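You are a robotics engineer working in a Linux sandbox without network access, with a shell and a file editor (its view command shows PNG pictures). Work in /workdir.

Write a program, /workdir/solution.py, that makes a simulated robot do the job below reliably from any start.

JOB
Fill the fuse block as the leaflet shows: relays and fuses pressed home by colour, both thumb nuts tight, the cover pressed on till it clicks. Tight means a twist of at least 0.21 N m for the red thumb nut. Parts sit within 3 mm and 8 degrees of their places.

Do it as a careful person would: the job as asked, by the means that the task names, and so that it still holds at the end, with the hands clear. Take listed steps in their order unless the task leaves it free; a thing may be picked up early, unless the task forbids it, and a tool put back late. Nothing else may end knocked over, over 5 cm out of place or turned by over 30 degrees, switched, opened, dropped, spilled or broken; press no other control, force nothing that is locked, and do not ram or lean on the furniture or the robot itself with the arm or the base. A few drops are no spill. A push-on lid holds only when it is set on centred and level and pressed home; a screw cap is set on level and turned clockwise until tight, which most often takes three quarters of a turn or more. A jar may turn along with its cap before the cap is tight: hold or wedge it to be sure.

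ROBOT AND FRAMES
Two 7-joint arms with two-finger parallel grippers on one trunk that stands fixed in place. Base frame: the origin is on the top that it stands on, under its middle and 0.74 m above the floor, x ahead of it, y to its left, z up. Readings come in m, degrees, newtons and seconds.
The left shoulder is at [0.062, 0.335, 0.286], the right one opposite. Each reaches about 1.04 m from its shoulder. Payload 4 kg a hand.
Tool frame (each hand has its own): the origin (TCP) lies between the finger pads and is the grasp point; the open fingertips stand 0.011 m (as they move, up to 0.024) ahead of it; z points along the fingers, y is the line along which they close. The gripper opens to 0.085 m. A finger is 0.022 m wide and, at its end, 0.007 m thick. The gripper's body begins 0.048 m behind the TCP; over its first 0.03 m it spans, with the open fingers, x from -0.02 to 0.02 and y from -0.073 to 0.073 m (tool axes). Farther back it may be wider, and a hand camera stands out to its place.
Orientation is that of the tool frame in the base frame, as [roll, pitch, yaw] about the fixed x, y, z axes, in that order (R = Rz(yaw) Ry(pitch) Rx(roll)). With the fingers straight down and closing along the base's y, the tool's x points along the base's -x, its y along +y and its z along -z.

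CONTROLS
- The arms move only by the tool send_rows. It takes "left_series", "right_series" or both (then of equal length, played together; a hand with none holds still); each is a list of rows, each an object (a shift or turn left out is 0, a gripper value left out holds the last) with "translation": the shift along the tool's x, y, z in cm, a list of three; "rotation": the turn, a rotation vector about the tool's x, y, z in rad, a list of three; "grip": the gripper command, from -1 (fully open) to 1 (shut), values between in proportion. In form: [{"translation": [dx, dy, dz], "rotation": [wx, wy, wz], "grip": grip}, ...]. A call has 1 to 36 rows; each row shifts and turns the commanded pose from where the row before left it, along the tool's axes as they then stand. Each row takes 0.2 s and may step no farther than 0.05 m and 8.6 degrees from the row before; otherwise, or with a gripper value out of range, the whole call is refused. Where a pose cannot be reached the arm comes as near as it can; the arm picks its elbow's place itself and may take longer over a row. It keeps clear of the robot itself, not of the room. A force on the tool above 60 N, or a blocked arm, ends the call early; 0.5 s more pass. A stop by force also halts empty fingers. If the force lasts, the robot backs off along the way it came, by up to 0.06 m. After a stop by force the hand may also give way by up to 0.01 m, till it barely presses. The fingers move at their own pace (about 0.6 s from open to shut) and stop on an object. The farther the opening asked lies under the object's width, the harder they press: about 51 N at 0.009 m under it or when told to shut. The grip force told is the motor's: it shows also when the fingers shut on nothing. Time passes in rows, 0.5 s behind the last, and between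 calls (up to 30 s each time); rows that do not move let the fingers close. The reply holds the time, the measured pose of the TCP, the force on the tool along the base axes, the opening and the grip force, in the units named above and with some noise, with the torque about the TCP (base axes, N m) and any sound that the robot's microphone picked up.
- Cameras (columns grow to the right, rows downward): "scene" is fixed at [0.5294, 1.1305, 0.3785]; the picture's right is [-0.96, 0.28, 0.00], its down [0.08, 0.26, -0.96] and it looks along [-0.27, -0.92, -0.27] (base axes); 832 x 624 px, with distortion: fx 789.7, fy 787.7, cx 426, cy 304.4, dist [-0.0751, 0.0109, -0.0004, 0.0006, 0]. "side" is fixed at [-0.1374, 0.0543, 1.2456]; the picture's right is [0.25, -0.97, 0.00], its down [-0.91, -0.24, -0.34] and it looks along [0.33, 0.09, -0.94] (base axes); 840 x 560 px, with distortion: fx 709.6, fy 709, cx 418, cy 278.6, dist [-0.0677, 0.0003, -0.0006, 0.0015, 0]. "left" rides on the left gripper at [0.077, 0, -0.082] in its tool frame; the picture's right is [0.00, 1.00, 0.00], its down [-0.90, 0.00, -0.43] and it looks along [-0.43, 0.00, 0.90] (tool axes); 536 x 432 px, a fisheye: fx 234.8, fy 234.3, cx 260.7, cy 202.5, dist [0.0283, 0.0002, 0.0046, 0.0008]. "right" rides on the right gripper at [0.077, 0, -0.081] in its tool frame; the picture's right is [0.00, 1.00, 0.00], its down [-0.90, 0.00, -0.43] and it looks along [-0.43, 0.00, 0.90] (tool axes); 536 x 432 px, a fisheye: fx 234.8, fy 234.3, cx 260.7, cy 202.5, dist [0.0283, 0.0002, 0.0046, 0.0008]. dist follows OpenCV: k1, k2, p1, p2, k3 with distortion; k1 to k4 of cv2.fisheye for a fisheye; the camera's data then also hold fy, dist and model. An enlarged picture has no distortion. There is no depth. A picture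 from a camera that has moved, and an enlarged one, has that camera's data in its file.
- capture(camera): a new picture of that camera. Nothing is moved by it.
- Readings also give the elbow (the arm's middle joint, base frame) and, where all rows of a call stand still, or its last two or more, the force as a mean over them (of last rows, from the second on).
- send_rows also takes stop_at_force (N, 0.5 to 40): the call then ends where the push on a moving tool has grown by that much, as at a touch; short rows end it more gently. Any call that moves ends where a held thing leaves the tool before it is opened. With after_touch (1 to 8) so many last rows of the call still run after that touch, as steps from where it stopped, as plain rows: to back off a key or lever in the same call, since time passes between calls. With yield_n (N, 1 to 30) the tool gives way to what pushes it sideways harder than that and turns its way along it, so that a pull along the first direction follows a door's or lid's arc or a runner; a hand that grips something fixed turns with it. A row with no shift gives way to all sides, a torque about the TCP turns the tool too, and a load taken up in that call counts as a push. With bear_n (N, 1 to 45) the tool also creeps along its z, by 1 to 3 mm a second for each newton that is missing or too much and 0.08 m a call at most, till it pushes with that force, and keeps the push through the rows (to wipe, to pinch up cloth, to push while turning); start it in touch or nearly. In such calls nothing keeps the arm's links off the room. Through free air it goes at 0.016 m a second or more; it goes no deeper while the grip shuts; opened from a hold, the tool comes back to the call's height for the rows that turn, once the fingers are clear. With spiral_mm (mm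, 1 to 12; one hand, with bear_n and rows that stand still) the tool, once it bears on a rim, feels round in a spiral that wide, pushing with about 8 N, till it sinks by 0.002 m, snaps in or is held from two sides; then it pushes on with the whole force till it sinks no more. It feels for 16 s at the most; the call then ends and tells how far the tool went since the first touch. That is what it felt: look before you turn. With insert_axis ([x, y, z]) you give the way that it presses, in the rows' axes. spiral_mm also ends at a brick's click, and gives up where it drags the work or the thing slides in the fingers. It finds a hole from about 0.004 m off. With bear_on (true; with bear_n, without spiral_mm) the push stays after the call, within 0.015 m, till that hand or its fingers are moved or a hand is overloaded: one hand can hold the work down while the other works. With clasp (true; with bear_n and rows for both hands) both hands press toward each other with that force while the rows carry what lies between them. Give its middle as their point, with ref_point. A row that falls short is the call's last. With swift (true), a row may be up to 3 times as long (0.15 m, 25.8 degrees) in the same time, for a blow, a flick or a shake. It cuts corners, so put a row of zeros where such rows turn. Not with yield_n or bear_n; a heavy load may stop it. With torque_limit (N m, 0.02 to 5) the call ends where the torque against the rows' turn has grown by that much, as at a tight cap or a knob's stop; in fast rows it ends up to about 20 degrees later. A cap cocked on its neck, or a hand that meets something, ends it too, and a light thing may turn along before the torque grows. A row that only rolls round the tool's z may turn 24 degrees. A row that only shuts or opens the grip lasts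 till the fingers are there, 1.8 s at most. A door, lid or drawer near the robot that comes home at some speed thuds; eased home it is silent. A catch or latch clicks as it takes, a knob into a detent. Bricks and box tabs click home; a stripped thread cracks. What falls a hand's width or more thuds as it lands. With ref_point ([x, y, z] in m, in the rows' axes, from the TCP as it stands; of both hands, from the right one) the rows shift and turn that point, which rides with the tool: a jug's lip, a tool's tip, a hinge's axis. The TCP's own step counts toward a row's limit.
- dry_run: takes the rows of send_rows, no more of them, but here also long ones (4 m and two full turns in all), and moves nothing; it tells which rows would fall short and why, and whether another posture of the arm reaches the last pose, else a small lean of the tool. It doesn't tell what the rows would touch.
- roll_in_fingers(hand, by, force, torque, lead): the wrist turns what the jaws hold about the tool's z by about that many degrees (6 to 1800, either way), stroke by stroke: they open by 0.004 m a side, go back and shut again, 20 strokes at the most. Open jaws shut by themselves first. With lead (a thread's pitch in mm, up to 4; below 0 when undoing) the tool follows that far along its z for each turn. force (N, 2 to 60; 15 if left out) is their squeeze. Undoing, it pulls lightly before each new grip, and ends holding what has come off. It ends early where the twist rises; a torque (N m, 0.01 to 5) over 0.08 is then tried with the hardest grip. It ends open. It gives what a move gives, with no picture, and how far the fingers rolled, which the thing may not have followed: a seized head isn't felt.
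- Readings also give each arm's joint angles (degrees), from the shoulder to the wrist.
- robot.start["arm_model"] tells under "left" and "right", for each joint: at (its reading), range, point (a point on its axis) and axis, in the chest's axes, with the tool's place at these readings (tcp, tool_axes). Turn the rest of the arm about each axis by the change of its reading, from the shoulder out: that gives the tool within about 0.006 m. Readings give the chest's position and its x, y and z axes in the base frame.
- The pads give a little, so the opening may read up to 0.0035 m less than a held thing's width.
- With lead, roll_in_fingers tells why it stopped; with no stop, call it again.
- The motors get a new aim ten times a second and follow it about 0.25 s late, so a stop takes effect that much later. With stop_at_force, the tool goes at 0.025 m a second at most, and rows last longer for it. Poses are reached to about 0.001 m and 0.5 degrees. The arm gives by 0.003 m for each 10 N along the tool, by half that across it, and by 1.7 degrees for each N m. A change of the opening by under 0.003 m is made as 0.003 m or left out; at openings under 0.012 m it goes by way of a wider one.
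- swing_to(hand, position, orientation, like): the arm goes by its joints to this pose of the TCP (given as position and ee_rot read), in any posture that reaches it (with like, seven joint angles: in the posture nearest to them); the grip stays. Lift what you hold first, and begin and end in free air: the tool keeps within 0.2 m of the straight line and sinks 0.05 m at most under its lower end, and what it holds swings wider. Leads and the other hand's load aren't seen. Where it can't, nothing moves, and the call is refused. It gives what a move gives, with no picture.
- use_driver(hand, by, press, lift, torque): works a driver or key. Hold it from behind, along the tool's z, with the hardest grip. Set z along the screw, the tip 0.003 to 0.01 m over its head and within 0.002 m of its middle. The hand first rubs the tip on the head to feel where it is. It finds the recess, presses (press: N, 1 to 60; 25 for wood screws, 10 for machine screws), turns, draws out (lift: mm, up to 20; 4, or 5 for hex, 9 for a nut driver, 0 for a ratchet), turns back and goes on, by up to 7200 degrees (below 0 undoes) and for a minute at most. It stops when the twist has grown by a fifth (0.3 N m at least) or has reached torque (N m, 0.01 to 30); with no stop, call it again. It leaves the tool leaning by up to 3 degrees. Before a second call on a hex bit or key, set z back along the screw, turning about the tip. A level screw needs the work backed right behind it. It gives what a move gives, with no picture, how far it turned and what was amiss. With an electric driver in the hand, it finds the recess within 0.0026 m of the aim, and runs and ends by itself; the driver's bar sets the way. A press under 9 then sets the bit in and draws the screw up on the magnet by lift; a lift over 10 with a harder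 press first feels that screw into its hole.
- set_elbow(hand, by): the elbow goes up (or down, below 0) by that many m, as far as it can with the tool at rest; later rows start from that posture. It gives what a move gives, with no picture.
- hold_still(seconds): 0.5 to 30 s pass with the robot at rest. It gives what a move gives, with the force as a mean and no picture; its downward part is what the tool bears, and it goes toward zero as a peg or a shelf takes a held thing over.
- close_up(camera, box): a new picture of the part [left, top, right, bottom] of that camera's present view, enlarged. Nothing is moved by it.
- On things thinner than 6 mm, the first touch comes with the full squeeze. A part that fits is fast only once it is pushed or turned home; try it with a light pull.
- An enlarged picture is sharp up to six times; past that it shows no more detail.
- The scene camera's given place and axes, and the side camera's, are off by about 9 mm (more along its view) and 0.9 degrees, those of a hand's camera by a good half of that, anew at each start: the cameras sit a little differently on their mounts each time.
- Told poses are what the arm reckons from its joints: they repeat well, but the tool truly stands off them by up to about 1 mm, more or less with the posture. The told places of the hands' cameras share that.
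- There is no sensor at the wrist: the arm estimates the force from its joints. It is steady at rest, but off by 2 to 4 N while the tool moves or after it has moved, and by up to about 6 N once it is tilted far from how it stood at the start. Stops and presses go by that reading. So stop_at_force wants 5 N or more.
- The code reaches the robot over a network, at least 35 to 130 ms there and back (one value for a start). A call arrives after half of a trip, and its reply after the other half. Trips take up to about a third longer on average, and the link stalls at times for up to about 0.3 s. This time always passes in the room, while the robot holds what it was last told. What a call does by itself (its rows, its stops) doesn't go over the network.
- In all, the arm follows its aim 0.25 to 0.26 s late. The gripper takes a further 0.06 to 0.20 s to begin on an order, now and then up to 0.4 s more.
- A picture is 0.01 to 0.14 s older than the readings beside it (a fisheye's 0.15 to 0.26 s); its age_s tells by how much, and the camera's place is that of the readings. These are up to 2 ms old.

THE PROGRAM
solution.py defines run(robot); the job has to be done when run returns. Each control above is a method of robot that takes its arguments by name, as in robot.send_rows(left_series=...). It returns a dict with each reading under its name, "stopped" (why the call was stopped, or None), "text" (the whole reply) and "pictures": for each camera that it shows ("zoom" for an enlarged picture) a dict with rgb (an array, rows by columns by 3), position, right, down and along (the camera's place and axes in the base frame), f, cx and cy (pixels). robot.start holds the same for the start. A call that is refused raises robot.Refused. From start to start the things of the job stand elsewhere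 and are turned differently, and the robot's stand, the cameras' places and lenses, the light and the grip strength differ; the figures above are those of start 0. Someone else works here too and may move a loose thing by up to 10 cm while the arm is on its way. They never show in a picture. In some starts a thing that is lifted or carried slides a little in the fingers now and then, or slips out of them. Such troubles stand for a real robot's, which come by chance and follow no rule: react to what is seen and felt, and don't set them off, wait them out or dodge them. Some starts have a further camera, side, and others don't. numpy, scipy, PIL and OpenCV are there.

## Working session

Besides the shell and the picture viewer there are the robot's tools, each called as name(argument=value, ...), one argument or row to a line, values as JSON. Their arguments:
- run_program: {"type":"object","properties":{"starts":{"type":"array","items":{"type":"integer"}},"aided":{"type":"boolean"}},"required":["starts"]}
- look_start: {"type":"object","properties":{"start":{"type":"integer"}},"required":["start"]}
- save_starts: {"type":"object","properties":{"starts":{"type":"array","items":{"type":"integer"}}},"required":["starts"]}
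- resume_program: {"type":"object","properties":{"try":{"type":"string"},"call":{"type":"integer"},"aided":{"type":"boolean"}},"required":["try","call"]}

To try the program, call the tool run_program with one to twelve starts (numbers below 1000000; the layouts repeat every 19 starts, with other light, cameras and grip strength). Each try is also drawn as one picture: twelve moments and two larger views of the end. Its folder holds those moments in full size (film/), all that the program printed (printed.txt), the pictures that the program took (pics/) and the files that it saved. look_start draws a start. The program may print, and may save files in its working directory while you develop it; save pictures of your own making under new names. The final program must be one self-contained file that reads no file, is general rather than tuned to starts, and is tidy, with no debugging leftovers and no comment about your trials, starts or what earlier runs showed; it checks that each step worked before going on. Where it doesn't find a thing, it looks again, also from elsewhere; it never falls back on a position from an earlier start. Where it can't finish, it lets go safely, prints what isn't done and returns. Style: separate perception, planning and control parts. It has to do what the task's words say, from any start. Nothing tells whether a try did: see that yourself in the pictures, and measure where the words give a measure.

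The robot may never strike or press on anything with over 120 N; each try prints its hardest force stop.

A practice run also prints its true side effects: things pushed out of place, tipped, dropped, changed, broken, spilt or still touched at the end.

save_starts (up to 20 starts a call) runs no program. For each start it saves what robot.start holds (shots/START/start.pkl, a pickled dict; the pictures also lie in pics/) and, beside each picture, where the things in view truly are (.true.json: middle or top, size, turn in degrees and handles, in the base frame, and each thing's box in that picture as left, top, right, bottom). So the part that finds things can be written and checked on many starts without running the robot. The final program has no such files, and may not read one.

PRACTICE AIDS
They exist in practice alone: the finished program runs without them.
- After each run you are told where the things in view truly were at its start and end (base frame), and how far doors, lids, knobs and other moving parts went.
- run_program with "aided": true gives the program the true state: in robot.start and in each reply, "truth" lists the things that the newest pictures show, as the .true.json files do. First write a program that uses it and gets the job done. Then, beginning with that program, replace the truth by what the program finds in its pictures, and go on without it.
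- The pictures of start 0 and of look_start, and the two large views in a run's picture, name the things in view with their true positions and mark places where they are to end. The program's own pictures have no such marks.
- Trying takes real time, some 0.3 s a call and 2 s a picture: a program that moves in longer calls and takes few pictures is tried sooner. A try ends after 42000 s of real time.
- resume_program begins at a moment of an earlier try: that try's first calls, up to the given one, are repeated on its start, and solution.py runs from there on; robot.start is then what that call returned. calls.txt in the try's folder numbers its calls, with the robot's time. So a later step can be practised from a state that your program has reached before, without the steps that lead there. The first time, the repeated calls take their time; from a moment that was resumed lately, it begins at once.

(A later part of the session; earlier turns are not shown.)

run_program(
  starts=[118,119,102,106,107,109,111,112,113],
  aided=true,
)

```text
start 118: the program ran to its end; ended at 2042 s after 953 calls; force stops 0; side effects: none; picture: runs/037_start118/film.png
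truly, at the start (base frame, m): main fuse middle [0.333, -0.156, 0.028], turned -90.0 degrees; black plug-in relay middle [0.383, -0.072, 0.025], turned -90.0 degrees; grey plug-in relay middle [0.441, 0.036, 0.014], turned 104.0 degrees; green plug-in relay middle [0.509, -0.129, 0.014], turned -121.0 degrees; black plug-in relay middle [0.36, -0.227, 0.014], turned 163.0 degrees; grey plug-in relay middle [0.383, -0.024, 0.025], turned -90.0 degrees; orange maxi fuse middle [0.325, -0.056, 0.023], turned -90.0 degrees; blue maxi fuse middle [0.325, 0.028, 0.023], turned -90.0 degrees; green maxi fuse middle [0.325, -0.098, 0.023], turned -90.0 degrees; red maxi fuse middle [0.325, -0.014, 0.023], turned -90.0 degrees; red blade fuse middle [0.178, -0.039, 0.002], turned 165.0 degrees; blue blade fuse middle [0.269, 0.032, 0.021], turned -90.0 degrees; beige blade fuse middle [0.269, -0.113, 0.021], turned -90.0 degrees; yellow blade fuse middle [0.269, 0.003, 0.021], turned -90.0 degrees; blue blade fuse middle [0.095, -0.083, 0.002], turned -42.0 degrees; green blade fuse middle [0.269, -0.026, 0.021], turned -90.0 degrees
truly, at the end (base frame, m): main fuse middle [0.277, 0.159, 0.045], turned -90.0 degrees; black plug-in relay middle [0.359, 0.192, 0.055], turned -90.0 degrees; grey plug-in relay middle [0.359, 0.144, 0.055], turned -90.0 degrees; green plug-in relay middle [0.359, 0.24, 0.056], turned -90.0 degrees; black plug-in relay middle [0.359, 0.336, 0.055], turned -90.0 degrees; grey plug-in relay middle [0.359, 0.288, 0.056], turned -90.0 degrees; orange maxi fuse middle [0.3, 0.343, 0.054], turned 90.0 degrees; blue maxi fuse middle [0.3, 0.304, 0.054], turned -90.0 degrees; green maxi fuse middle [0.3, 0.265, 0.054], turned -90.0 degrees; red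 maxi fuse middle [0.3, 0.226, 0.054], turned -90.0 degrees; red blade fuse middle [0.263, 0.349, 0.046], turned 90.0 degrees; blue blade fuse middle [0.263, 0.323, 0.047], turned -90.0 degrees; beige blade fuse middle [0.263, 0.297, 0.047], turned -90.0 degrees; yellow blade fuse middle [0.263, 0.271, 0.047], turned -90.0 degrees; blue blade fuse middle [0.263, 0.245, 0.047], turned 90.0 degrees; green blade fuse middle [0.263, 0.219, 0.047], turned -90.0 degrees
red thumb nut (outer stud): the red thumb nut is no longer where it was
black relay (START): no such part is to be seen
grey relay (SPARK): the grey relay is no longer where it was
The fuse block is filled and covered.

start 119: the program ran to its end; ended at 1986 s after 980 calls; force stops 0; side effects: none; picture: runs/037_start119/film.png
truly, at the start (base frame, m): main fuse middle [0.333, -0.156, 0.028], turned -90.0 degrees; black plug-in relay middle [0.383, -0.072, 0.025], turned -90.0 degrees; grey plug-in relay middle [0.448, 0.075, 0.014], turned 85.0 degrees; green plug-in relay middle [0.383, -0.12, 0.025], turned -90.0 degrees; black plug-in relay middle [0.425, -0.263, 0.014], turned -25.0 degrees; grey plug-in relay middle [0.383, -0.024, 0.025], turned -90.0 degrees; orange maxi fuse middle [0.325, -0.056, 0.023], turned -90.0 degrees; blue maxi fuse middle [0.325, 0.028, 0.023], turned -90.0 degrees; green maxi fuse middle [0.325, -0.098, 0.023], turned -90.0 degrees; red maxi fuse middle [0.325, -0.014, 0.023], turned -90.0 degrees; red blade fuse middle [0.269, -0.055, 0.021], turned -90.0 degrees; blue blade fuse middle [0.158, 0.082, 0.002], turned -34.0 degrees; beige blade fuse middle [0.161, -0.079, 0.002], turned -142.0 degrees; yellow blade fuse middle [0.298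, -0.028, 0.021], turned -78.0 degrees; blue blade fuse middle [0.269, -0.084, 0.021], turned -90.0 degrees; green blade fuse middle [0.269, -0.026, 0.021], turned -90.0 degrees
truly, at the end (base frame, m): main fuse middle [0.277, 0.159, 0.045], turned -90.0 degrees; black plug-in relay middle [0.359, 0.192, 0.056], turned -90.0 degrees; grey plug-in relay middle [0.359, 0.144, 0.055], turned -90.0 degrees; green plug-in relay middle [0.359, 0.24, 0.056], turned -90.0 degrees; black plug-in relay middle [0.359, 0.336, 0.056], turned -90.0 degrees; grey plug-in relay middle [0.359, 0.288, 0.055], turned -90.0 degrees; orange maxi fuse middle [0.3, 0.343, 0.054], turned 90.0 degrees; blue maxi fuse middle [0.3, 0.304, 0.054], turned -90.0 degrees; green maxi fuse middle [0.3, 0.265, 0.054], turned -90.0 degrees; red maxi fuse middle [0.3, 0.226, 0.054], turned -90.0 degrees; red blade fuse middle [0.263, 0.349, 0.047], turned -90.0 degrees; blue blade fuse middle [0.263, 0.245, 0.047], turned 90.0 degrees; beige blade fuse middle [0.263, 0.297, 0.047], turned 90.0 degrees; yellow blade fuse middle [0.263, 0.271, 0.046], turned -90.0 degrees; blue blade fuse middle [0.263, 0.323, 0.046], turned -90.0 degrees; green blade fuse middle [0.263, 0.219, 0.046], turned -90.0 degrees
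black relay (START): no such part is to be seen
grey relay (SPARK): the grey relay is no longer where it was
green blade fuse (30 A): the green blade fuse has slipped out of the right hand
The fuse block is filled and covered.

start 102: the program ran to its end; ended at 1588 s after 738 calls; force stops 0; side effects: none; picture: runs/037_start102/film.png
truly, at the start (base frame, m): main fuse middle [0.333, -0.156, 0.028], turned -90.0 degrees; black plug-in relay middle [0.383, -0.072, 0.025], turned -90.0 degrees; grey plug-in relay middle [0.383, 0.024, 0.025], turned -90.0 degrees; green plug-in relay middle [0.383, -0.12, 0.025], turned -90.0 degrees; black plug-in relay middle [0.484, -0.158, 0.014], turned -45.0 degrees; grey plug-in relay middle [0.481, 0.026, 0.014], turned -50.0 degrees; orange maxi fuse middle [0.325, -0.056, 0.023], turned -90.0 degrees; blue maxi fuse middle [0.325, 0.028, 0.023], turned -90.0 degrees; green maxi fuse middle [0.325, -0.098, 0.023], turned -90.0 degrees; red maxi fuse middle [0.325, -0.014, 0.023], turned -90.0 degrees; red blade fuse middle [0.126, -0.038, 0.002], turned 103.0 degrees; blue blade fuse middle [0.15, 0.091, 0.002], turned -31.0 degrees; beige blade fuse middle [0.103, -0.095, 0.002], turned 23.0 degrees; yellow blade fuse middle [0.099, 0.082, 0.002], turned 51.0 degrees; blue blade fuse middle [0.078, -0.029, 0.002], turned 78.0 degrees; green blade fuse middle [0.269, -0.026, 0.021], turned -90.0 degrees
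truly, at the end (base frame, m): main fuse middle [0.277, 0.159, 0.045], turned -90.0 degrees; black plug-in relay middle [0.359, 0.336, 0.056], turned -90.0 degrees; grey plug-in relay middle [0.359, 0.288, 0.056], turned -90.0 degrees; green plug-in relay middle [0.359, 0.24, 0.055], turned -90.0 degrees; black plug-in relay middle [0.359, 0.192, 0.055], turned -90.0 degrees; grey plug-in relay middle [0.359, 0.144, 0.056], turned -90.0 degrees; orange maxi fuse middle [0.3, 0.343, 0.054], turned 90.0 degrees; blue maxi fuse middle [0.3, 0.304, 0.054], turned -90.0 degrees; green maxi fuse middle [0.3, 0.265, 0.054], turned -90.0 degrees; red maxi fuse middle [0.3, 0.226, 0.054], turned -90.0 degrees; red blade fuse middle [0.263, 0.349, 0.047], turned 90.0 degrees; blue blade fuse middle [0.263, 0.323, 0.047], turned 90.0 degrees; beige blade fuse middle [0.263, 0.297, 0.047], turned 90.0 degrees; yellow blade fuse middle [0.263, 0.271, 0.047], turned 90.0 degrees; blue blade fuse middle [0.263, 0.245, 0.046], turned 90.0 degrees; green blade fuse middle [0.263, 0.219, 0.047], turned -90.0 degrees
green relay (FAN): the left arm was stopped: stopped (left hand): the held thing left the tool; the commanded pose is now the measured one
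The fuse block is filled and covered.

start 106: the program ran to its end; ended at 1523 s after 690 calls; force stops 0; side effects: none; picture: runs/037_start106/film.png
truly, at the start (base frame, m): main fuse middle [0.348, -0.204, 0.028], turned -103.0 degrees; black plug-in relay middle [0.415, -0.133, 0.025], turned -103.0 degrees; grey plug-in relay middle [0.44, 0.018, 0.014], turned 76.0 degrees; green plug-in relay middle [0.405, -0.18, 0.025], turned -103.0 degrees; black plug-in relay middle [0.394, -0.227, 0.025], turned -103.0 degrees; grey plug-in relay middle [0.426, -0.086, 0.025], turned -103.0 degrees; orange maxi fuse middle [0.362, -0.105, 0.023], turned -103.0 degrees; blue maxi fuse middle [0.38, -0.023, 0.023], turned -103.0 degrees; green maxi fuse middle [0.353, -0.146, 0.023], turned -103.0 degrees; red maxi fuse middle [0.371, -0.064, 0.023], turned -103.0 degrees; red blade fuse middle [0.308, -0.091, 0.021], turned -103.0 degrees; blue blade fuse middle [0.175, 0.066, 0.002], turned 64.0 degrees; beige blade fuse middle [0.079, -0.096, 0.002], turned -22.0 degrees; yellow blade fuse middle [0.316, 0.094, 0.002], turned 88.0 degrees; blue blade fuse middle [0.301, -0.12, 0.021], turned -103.0 degrees; green blade fuse middle [0.172, -0.018, 0.002], turned -34.0 degrees
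truly, at the end (base frame, m): main fuse middle [0.277, 0.159, 0.045], turned -90.0 degrees; black plug-in relay middle [0.359, 0.336, 0.055], turned -90.0 degrees; grey plug-in relay middle [0.359, 0.144, 0.055], turned -91.0 degrees; green plug-in relay middle [0.359, 0.24, 0.055], turned -90.0 degrees; black plug-in relay middle [0.359, 0.192, 0.055], turned -90.0 degrees; grey plug-in relay middle [0.359, 0.288, 0.056], turned -90.0 degrees; orange maxi fuse middle [0.3, 0.343, 0.054], turned 90.0 degrees; blue maxi fuse middle [0.3, 0.304, 0.054], turned -90.0 degrees; green maxi fuse middle [0.3, 0.265, 0.054], turned -90.0 degrees; red maxi fuse middle [0.3, 0.226, 0.054], turned -90.0 degrees; red blade fuse middle [0.263, 0.349, 0.046], turned -90.0 degrees; blue blade fuse middle [0.263, 0.245, 0.047], turned 90.0 degrees; beige blade fuse middle [0.263, 0.297, 0.046], turned 90.0 degrees; yellow blade fuse middle [0.263, 0.271, 0.047], turned 90.0 degrees; blue blade fuse middle [0.263, 0.323, 0.046], turned -90.0 degrees; green blade fuse middle [0.263, 0.219, 0.046], turned 90.0 degrees
The fuse block is filled and covered.

start 107: the program ran to its end; ended at 1684 s after 772 calls; force stops 0; side effects: none; picture: runs/037_start107/film.png
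truly, at the start (base frame, m): main fuse middle [0.333, -0.156, 0.028], turned -90.0 degrees; black plug-in relay middle [0.383, -0.072, 0.025], turned -90.0 degrees; grey plug-in relay middle [0.447, 0.037, 0.014], turned -147.0 degrees; green plug-in relay middle [0.383, -0.12, 0.025], turned -90.0 degrees; black plug-in relay middle [0.383, -0.168, 0.025], turned -90.0 degrees; grey plug-in relay middle [0.383, -0.024, 0.025], turned -90.0 degrees; orange maxi fuse middle [0.325, -0.056, 0.023], turned -90.0 degrees; blue maxi fuse middle [0.325, 0.028, 0.023], turned -90.0 degrees; green maxi fuse middle [0.325, -0.098, 0.023], turned -90.0 degrees; red maxi fuse middle [0.325, -0.014, 0.023], turned -90.0 degrees; red blade fuse middle [0.175, 0.065, 0.002], turned 168.0 degrees; blue blade fuse middle [0.196, 0.203, 0.002], turned 85.0 degrees; beige blade fuse middle [0.1, 0.008, 0.002], turned 75.0 degrees; yellow blade fuse middle [0.224, 0.156, 0.002], turned 15.0 degrees; blue blade fuse middle [0.176, 0.015, 0.002], turned -159.0 degrees; green blade fuse middle [0.269, -0.026, 0.021], turned -90.0 degrees
truly, at the end (base frame, m): main fuse middle [0.277, 0.159, 0.045], turned -90.0 degrees; black plug-in relay middle [0.359, 0.192, 0.055], turned -90.0 degrees; grey plug-in relay middle [0.359, 0.145, 0.056], turned -90.0 degrees; green plug-in relay middle [0.359, 0.241, 0.055], turned -90.0 degrees; black plug-in relay middle [0.359, 0.336, 0.055], turned -90.0 degrees; grey plug-in relay middle [0.359, 0.288, 0.056], turned -90.0 degrees; orange maxi fuse middle [0.3, 0.343, 0.054], turned -90.0 degrees; blue maxi fuse middle [0.3, 0.304, 0.054], turned -90.0 degrees; green maxi fuse middle [0.3, 0.265, 0.054], turned -90.0 degrees; red maxi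 fuse middle [0.3, 0.226, 0.054], turned -90.0 degrees; red blade fuse middle [0.263, 0.349, 0.047], turned 90.0 degrees; blue blade fuse middle [0.263, 0.245, 0.047], turned 90.0 degrees; beige blade fuse middle [0.263, 0.297, 0.046], turned 90.0 degrees; yellow blade fuse middle [0.263, 0.271, 0.048], turned 90.0 degrees; blue blade fuse middle [0.263, 0.323, 0.046], turned 90.0 degrees; green blade fuse middle [0.263, 0.219, 0.046], turned -90.0 degrees
black relay (MAIN): the black relay has slipped out of the left hand
black cover (top): the black cover has slipped out of the left hand
black cover (top): no such part is to be seen
black cover (top): no such part is to be seen
Not done: black cover (top)

start 109: the program ran to its end; ended at 1636 s after 745 calls; force stops 0; side effects: none; picture: runs/037_start109/film.png
truly, at the start (base frame, m): main fuse middle [0.333, -0.156, 0.028], turned -90.0 degrees; black plug-in relay middle [0.383, -0.072, 0.025], turned -90.0 degrees; grey plug-in relay middle [0.476, -0.036, 0.014], turned 162.0 degrees; green plug-in relay middle [0.383, -0.12, 0.025], turned -90.0 degrees; black plug-in relay middle [0.311, -0.241, 0.014], turned 24.0 degrees; grey plug-in relay middle [0.383, -0.024, 0.025], turned -90.0 degrees; orange maxi fuse middle [0.325, -0.056, 0.023], turned -90.0 degrees; blue maxi fuse middle [0.348, 0.082, 0.004], turned -77.0 degrees; green maxi fuse middle [0.325, -0.098, 0.023], turned -90.0 degrees; red maxi fuse middle [0.325, -0.014, 0.023], turned -90.0 degrees; red blade fuse middle [0.15, 0.065, 0.002], turned -156.0 degrees; blue blade fuse middle [0.118, 0.185, 0.002], turned 9.0 degrees; beige blade fuse middle [0.269, -0.113, 0.021], turned -90.0 degrees; yellow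 blade fuse middle [0.211, 0.09, 0.002], turned -25.0 degrees; blue blade fuse middle [0.099, 0.027, 0.002], turned 31.0 degrees; green blade fuse middle [0.269, -0.026, 0.021], turned -90.0 degrees
truly, at the end (base frame, m): main fuse middle [0.277, 0.159, 0.045], turned -90.0 degrees; black plug-in relay middle [0.359, 0.336, 0.055], turned -90.0 degrees; grey plug-in relay middle [0.359, 0.144, 0.055], turned -90.0 degrees; green plug-in relay middle [0.359, 0.24, 0.055], turned -90.0 degrees; black plug-in relay middle [0.359, 0.192, 0.055], turned -91.0 degrees; grey plug-in relay middle [0.359, 0.288, 0.056], turned -90.0 degrees; orange maxi fuse middle [0.3, 0.343, 0.054], turned -90.0 degrees; blue maxi fuse middle [0.3, 0.304, 0.055], turned 90.0 degrees; green maxi fuse middle [0.3, 0.265, 0.054], turned -90.0 degrees; red maxi fuse middle [0.3, 0.226, 0.054], turned -90.0 degrees; red blade fuse middle [0.263, 0.349, 0.047], turned 90.0 degrees; blue blade fuse middle [0.263, 0.245, 0.048], turned 90.0 degrees; beige blade fuse middle [0.263, 0.297, 0.046], turned -90.0 degrees; yellow blade fuse middle [0.263, 0.271, 0.046], turned 90.0 degrees; blue blade fuse middle [0.263, 0.323, 0.046], turned 90.0 degrees; green blade fuse middle [0.263, 0.219, 0.046], turned -90.0 degrees
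blue blade fuse (15 A): the blue blade fuse is no longer where it was
The fuse block is filled and covered.

start 111: the program ran to its end; ended at 2128 s after 1054 calls; force stops 0; side effects: none; picture: runs/037_start111/film.png
truly, at the start (base frame, m): main fuse middle [0.349, -0.175, 0.028], turned -88.0 degrees; black plug-in relay middle [0.396, -0.09, 0.025], turned -88.0 degrees; grey plug-in relay middle [0.219, 0.104, 0.014], turned -169.0 degrees; green plug-in relay middle [0.397, -0.137, 0.025], turned -88.0 degrees; black plug-in relay middle [0.399, -0.185, 0.025], turned -88.0 degrees; grey plug-in relay middle [0.394, -0.042, 0.025], turned -88.0 degrees; orange maxi fuse middle [0.337, -0.076, 0.023], turned -88.0 degrees; blue maxi fuse middle [0.209, 0.173, 0.004], turned -146.0 degrees; green maxi fuse middle [0.339, -0.118, 0.023], turned -88.0 degrees; red maxi fuse middle [0.335, -0.034, 0.023], turned -88.0 degrees; red blade fuse middle [0.288, 0.082, 0.002], turned -65.0 degrees; blue blade fuse middle [0.143, -0.012, 0.002], turned -5.0 degrees; beige blade fuse middle [0.152, -0.119, 0.002], turned -163.0 degrees; yellow blade fuse middle [0.167, 0.084, 0.002], turned 127.0 degrees; blue blade fuse middle [0.103, 0.086, 0.002], turned -81.0 degrees; green blade fuse middle [0.28, -0.048, 0.021], turned -88.0 degrees
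truly, at the end (base frame, m): main fuse middle [0.277, 0.159, 0.045], turned -90.0 degrees; black plug-in relay middle [0.359, 0.336, 0.055], turned -90.0 degrees; grey plug-in relay middle [0.219, 0.104, 0.014], turned -169.0 degrees; green plug-in relay middle [0.359, 0.24, 0.056], turned -90.0 degrees; black plug-in relay middle [0.359, 0.192, 0.055], turned -90.0 degrees; grey plug-in relay middle [0.359, 0.288, 0.055], turned -90.0 degrees; orange maxi fuse middle [0.3, 0.343, 0.054], turned 90.0 degrees; blue maxi fuse middle [0.3, 0.304, 0.054], turned 90.0 degrees; green maxi fuse middle [0.3, 0.265, 0.054], turned 90.0 degrees; red maxi fuse middle [0.3, 0.226, 0.055], turned -90.0 degrees; red blade fuse middle [0.263, 0.349, 0.046], turned 90.0 degrees; blue blade fuse middle [0.263, 0.323, 0.046], turned 90.0 degrees; beige blade fuse middle [0.263, 0.297, 0.047], turned 90.0 degrees; yellow blade fuse middle [0.263, 0.27, 0.047], turned 90.0 degrees; blue blade fuse middle [0.263, 0.245, 0.047], turned 90.0 degrees; green blade fuse middle [0.263, 0.219, 0.046], turned -90.0 degrees
red thumb nut (inner stud): the red thumb nut is no longer where it was
grey relay (SPARK): no such part is to be seen
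grey relay (SPARK): no such part is to be seen
green maxi fuse (30 A): the right arm was stopped: stopped (right hand): the held thing left the tool; the commanded pose is now the measured one
Not done: grey relay (SPARK), black cover (top)

start 112: the program ran to its end; ended at 1559 s after 686 calls; force stops 0; side effects: none; picture: runs/037_start112/film.png
truly, at the start (base frame, m): main fuse middle [0.333, -0.156, 0.028], turned -90.0 degrees; black plug-in relay middle [0.536, 0.019, 0.014], turned 65.0 degrees; grey plug-in relay middle [0.383, 0.024, 0.025], turned -90.0 degrees; green plug-in relay middle [0.483, -0.1, 0.014], turned -104.0 degrees; black plug-in relay middle [0.594, -0.06, 0.014], turned -64.0 degrees; grey plug-in relay middle [0.465, -0.028, 0.014], turned -5.0 degrees; orange maxi fuse middle [0.325, -0.056, 0.023], turned -90.0 degrees; blue maxi fuse middle [0.321, 0.079, 0.004], turned -108.0 degrees; green maxi fuse middle [0.325, -0.098, 0.023], turned -90.0 degrees; red maxi fuse middle [0.325, -0.014, 0.023], turned -90.0 degrees; red blade fuse middle [0.269, -0.055, 0.021], turned -90.0 degrees; blue blade fuse middle [0.109, 0.086, 0.002], turned -161.0 degrees; beige blade fuse middle [0.269, -0.113, 0.021], turned -90.0 degrees; yellow blade fuse middle [0.269, 0.003, 0.021], turned -90.0 degrees; blue blade fuse middle [0.269, -0.084, 0.021], turned -90.0 degrees; green blade fuse middle [0.269, -0.026, 0.021], turned -90.0 degrees
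truly, at the end (base frame, m): main fuse middle [0.277, 0.159, 0.045], turned -90.0 degrees; black plug-in relay middle [0.359, 0.192, 0.055], turned -90.0 degrees; grey plug-in relay middle [0.359, 0.288, 0.056], turned -90.0 degrees; green plug-in relay middle [0.359, 0.24, 0.055], turned -90.0 degrees; black plug-in relay middle [0.359, 0.336, 0.055], turned -90.0 degrees; grey plug-in relay middle [0.359, 0.144, 0.055], turned -90.0 degrees; orange maxi fuse middle [0.3, 0.343, 0.054], turned -90.0 degrees; blue maxi fuse middle [0.3, 0.304, 0.054], turned 90.0 degrees; green maxi fuse middle [0.3, 0.265, 0.054], turned -90.0 degrees; red maxi fuse middle [0.3, 0.226, 0.054], turned -90.0 degrees; red blade fuse middle [0.263, 0.349, 0.046], turned -90.0 degrees; blue blade fuse middle [0.263, 0.245, 0.047], turned 90.0 degrees; beige blade fuse middle [0.263, 0.297, 0.047], turned -90.0 degrees; yellow blade fuse middle [0.263, 0.271, 0.046], turned -90.0 degrees; blue blade fuse middle [0.263, 0.323, 0.047], turned -90.0 degrees; green blade fuse middle [0.263, 0.219, 0.046], turned -90.0 degrees
The fuse block is filled and covered.

start 113: the program ran to its end; ended at 1672 s after 738 calls; force stops 0; side effects: none; picture: runs/037_start113/film.png
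truly, at the start (base frame, m): main fuse middle [0.283, -0.156, 0.028], turned -90.0 degrees; black plug-in relay middle [0.499, -0.075, 0.014], turned 79.0 degrees; grey plug-in relay middle [0.416, 0.097, 0.014], turned 121.0 degrees; green plug-in relay middle [0.333, -0.12, 0.025], turned -90.0 degrees; black plug-in relay middle [0.437, -0.088, 0.014], turned 94.0 degrees; grey plug-in relay middle [0.409, -0.025, 0.014], turned -79.0 degrees; orange maxi fuse middle [0.275, -0.056, 0.023], turned -90.0 degrees; blue maxi fuse middle [0.275, 0.076, 0.004], turned -4.0 degrees; green maxi fuse middle [0.275, -0.098, 0.023], turned -90.0 degrees; red maxi fuse middle [0.275, -0.014, 0.023], turned -90.0 degrees; red blade fuse middle [0.219, -0.055, 0.021], turned -90.0 degrees; blue blade fuse middle [0.138, 0.182, 0.002], turned 65.0 degrees; beige blade fuse middle [0.219, -0.113, 0.021], turned -90.0 degrees; yellow blade fuse middle [0.134, -0.049, 0.002], turned 3.0 degrees; blue blade fuse middle [0.219, -0.084, 0.021], turned -90.0 degrees; green blade fuse middle [0.219, -0.026, 0.021], turned -90.0 degrees
truly, at the end (base frame, m): main fuse middle [0.227, 0.159, 0.045], turned -90.0 degrees; black plug-in relay middle [0.309, 0.192, 0.055], turned -90.0 degrees; grey plug-in relay middle [0.309, 0.288, 0.055], turned -90.0 degrees; green plug-in relay middle [0.309, 0.24, 0.055], turned -90.0 degrees; black plug-in relay middle [0.309, 0.336, 0.055], turned -90.0 degrees; grey plug-in relay middle [0.309, 0.144, 0.055], turned -90.0 degrees; orange maxi fuse middle [0.25, 0.343, 0.054], turned -90.0 degrees; blue maxi fuse middle [0.25, 0.304, 0.054], turned 90.0 degrees; green maxi fuse middle [0.25, 0.265, 0.054], turned -90.0 degrees; red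 maxi fuse middle [0.25, 0.226, 0.054], turned -90.0 degrees; red blade fuse middle [0.213, 0.349, 0.047], turned -90.0 degrees; blue blade fuse middle [0.213, 0.245, 0.047], turned 90.0 degrees; beige blade fuse middle [0.213, 0.297, 0.046], turned 90.0 degrees; yellow blade fuse middle [0.213, 0.271, 0.046], turned 90.0 degrees; blue blade fuse middle [0.213, 0.323, 0.046], turned -90.0 degrees; green blade fuse middle [0.213, 0.219, 0.046], turned -90.0 degrees
grey relay (SPARK): the grey relay is not home
grey relay (SPARK): neither hand can get at the seat
grey relay (SPARK): neither hand can get at the seat
grey relay (SPARK): neither hand can get at the seat
grey relay (SPARK): neither hand can get at the seat
grey relay (SPARK): neither hand can get at the seat
grey relay (SPARK): neither hand can get at the seat
grey relay (SPARK): neither hand can get at the seat
grey relay (SPARK): neither hand can get at the seat
grey relay (SPARK): neither hand can get at the seat
grey relay (SPARK): neither hand can get at the seat
grey relay (SPARK): neither hand can get at the seat
Not done: grey relay (SPARK), black cover (top)
```

```bash
cd /workdir
./lg 037_start113 190 'snapshot|   press' | sed -n '/SPARK): [lr]/,/not home/p' | head -30; echo; ./lg 037_start107 190 'snapshot|   press' | sed -n '/== black cover/,$p' | head -30
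```

```text
#306 t923 v63 pick_for == grey relay (SPARK): left pass at [ 0.408 -0.02   0.014] q0.78 up -0.00 lean 0 gripcost 0.2 cpu 2.3
#318 t947 v65 shut left w 27.9 for 28.0
#325 t965 v67 measure_load left 2 moved [-0.2  0.2  0.2] ang 0.4 q 0.86
#325 t965 v67       held err [-0.2  0.2  0.5] tilt 45/45
#328 t967 v69 measure_load left 2 moved [-0.1  0.1  0. ] ang 0.3 q 0.88
#328 t967 v69       held err [-0.3  0.3  0.5] tilt 45/45
#331 t971 v69 shut right w 27.9 for 28.0
#339 t990 v70 measure_load right 1 moved [-0.2  0.2  0.5] ang 1.2 q 0.92
#339 t990 v70       held err [ 0.1 -0.5  0.7] tilt 1/1
#339 t990 v70 line_up SPARK right lean 0 block [-2.   0.1 -0. ]
#341 t994 v70     send_rows right bear_n=10 F [0.0, -2.9, 9.8] w 0.0279
#342 t995 v70 lowered [ 0.7  0.5 10.7]
#343 t1012 v70     send_rows right bear_n=10 spiral_mm=4 F [6.6, 1.6, 9.9] w 0.0279 the right tool went since the first touch: [0.0016, -0.0016, -0.0059]
#344 t1013 v70 lowered [2.9 0.2 4.6]
#348 t1019 v70     send_rows right F [1.9, -0.3, 28.8] w 0.0279 heard: snap
#352 t1023 v71 look_at grey relay off [1.1 0.1 4.9] ang 4.1 q 0.79
#369 t1045 v72 look_at grey relay off [-0.7 -0.1  3.5] ang 2.1 q 0.80
#369 t1045 v72 PRINT grey relay (SPARK): the grey relay is not home

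#685 t1533 v129 pick_for == black cover (top): left fit at [0.288 0.581 0.065] q1.00 up 1.00 lean 0 gripcost 0.1 
#694 t1548 v131 shut left w 14.1 for 13.0
#695 t1550 v131     send_rows left F [3.1, 2.5, -1.4] w 0.0 stopped in row 6 (left hand): the held thing left the tool; the commanded pose is now the measured one
#695 t1550 v131 PRINT black cover (top): the black cover has slipped out of the left hand
#732 t1607 v143 PRINT black cover (top): no such part is to be seen
#769 t1670 v155 PRINT black cover (top): no such part is to be seen
#772 t1684 v155 PRINT Not done: black cover (top)
#772 t1684 v155 END real 1940 cpu 134
```

```bash
cd /workdir && ls && wc -l src/*.py
```

```text
bak
base.py
build.py
cal14.npy
dev
dim.py
dump.py
dv.py
ed.py
final.py
kin.py
kin2.py
lg
lib.py
meas.py
mont.py
old
pics
py
runs
scenes
shots
showv.py
solution.py
src
start0
sweep.py
v
    32 src/00_head.py
    71 src/10_frames.py
   250 src/20_things.py
    23 src/22_hand.py
    92 src/30_view.py
   143 src/32_fit.py
   137 src/34_overview.py
    83 src/36_slots.py
   301 src/38_parts.py
    38 src/39_scene.py
   102 src/40_kin.py
   138 src/42_route.py
   390 src/44_grips.py
   185 src/60_control.py
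   202 src/70_survey.py
   214 src/72_handling.py
   143 src/74_fitting.py
    72 src/80_job.py
  2616 total
```

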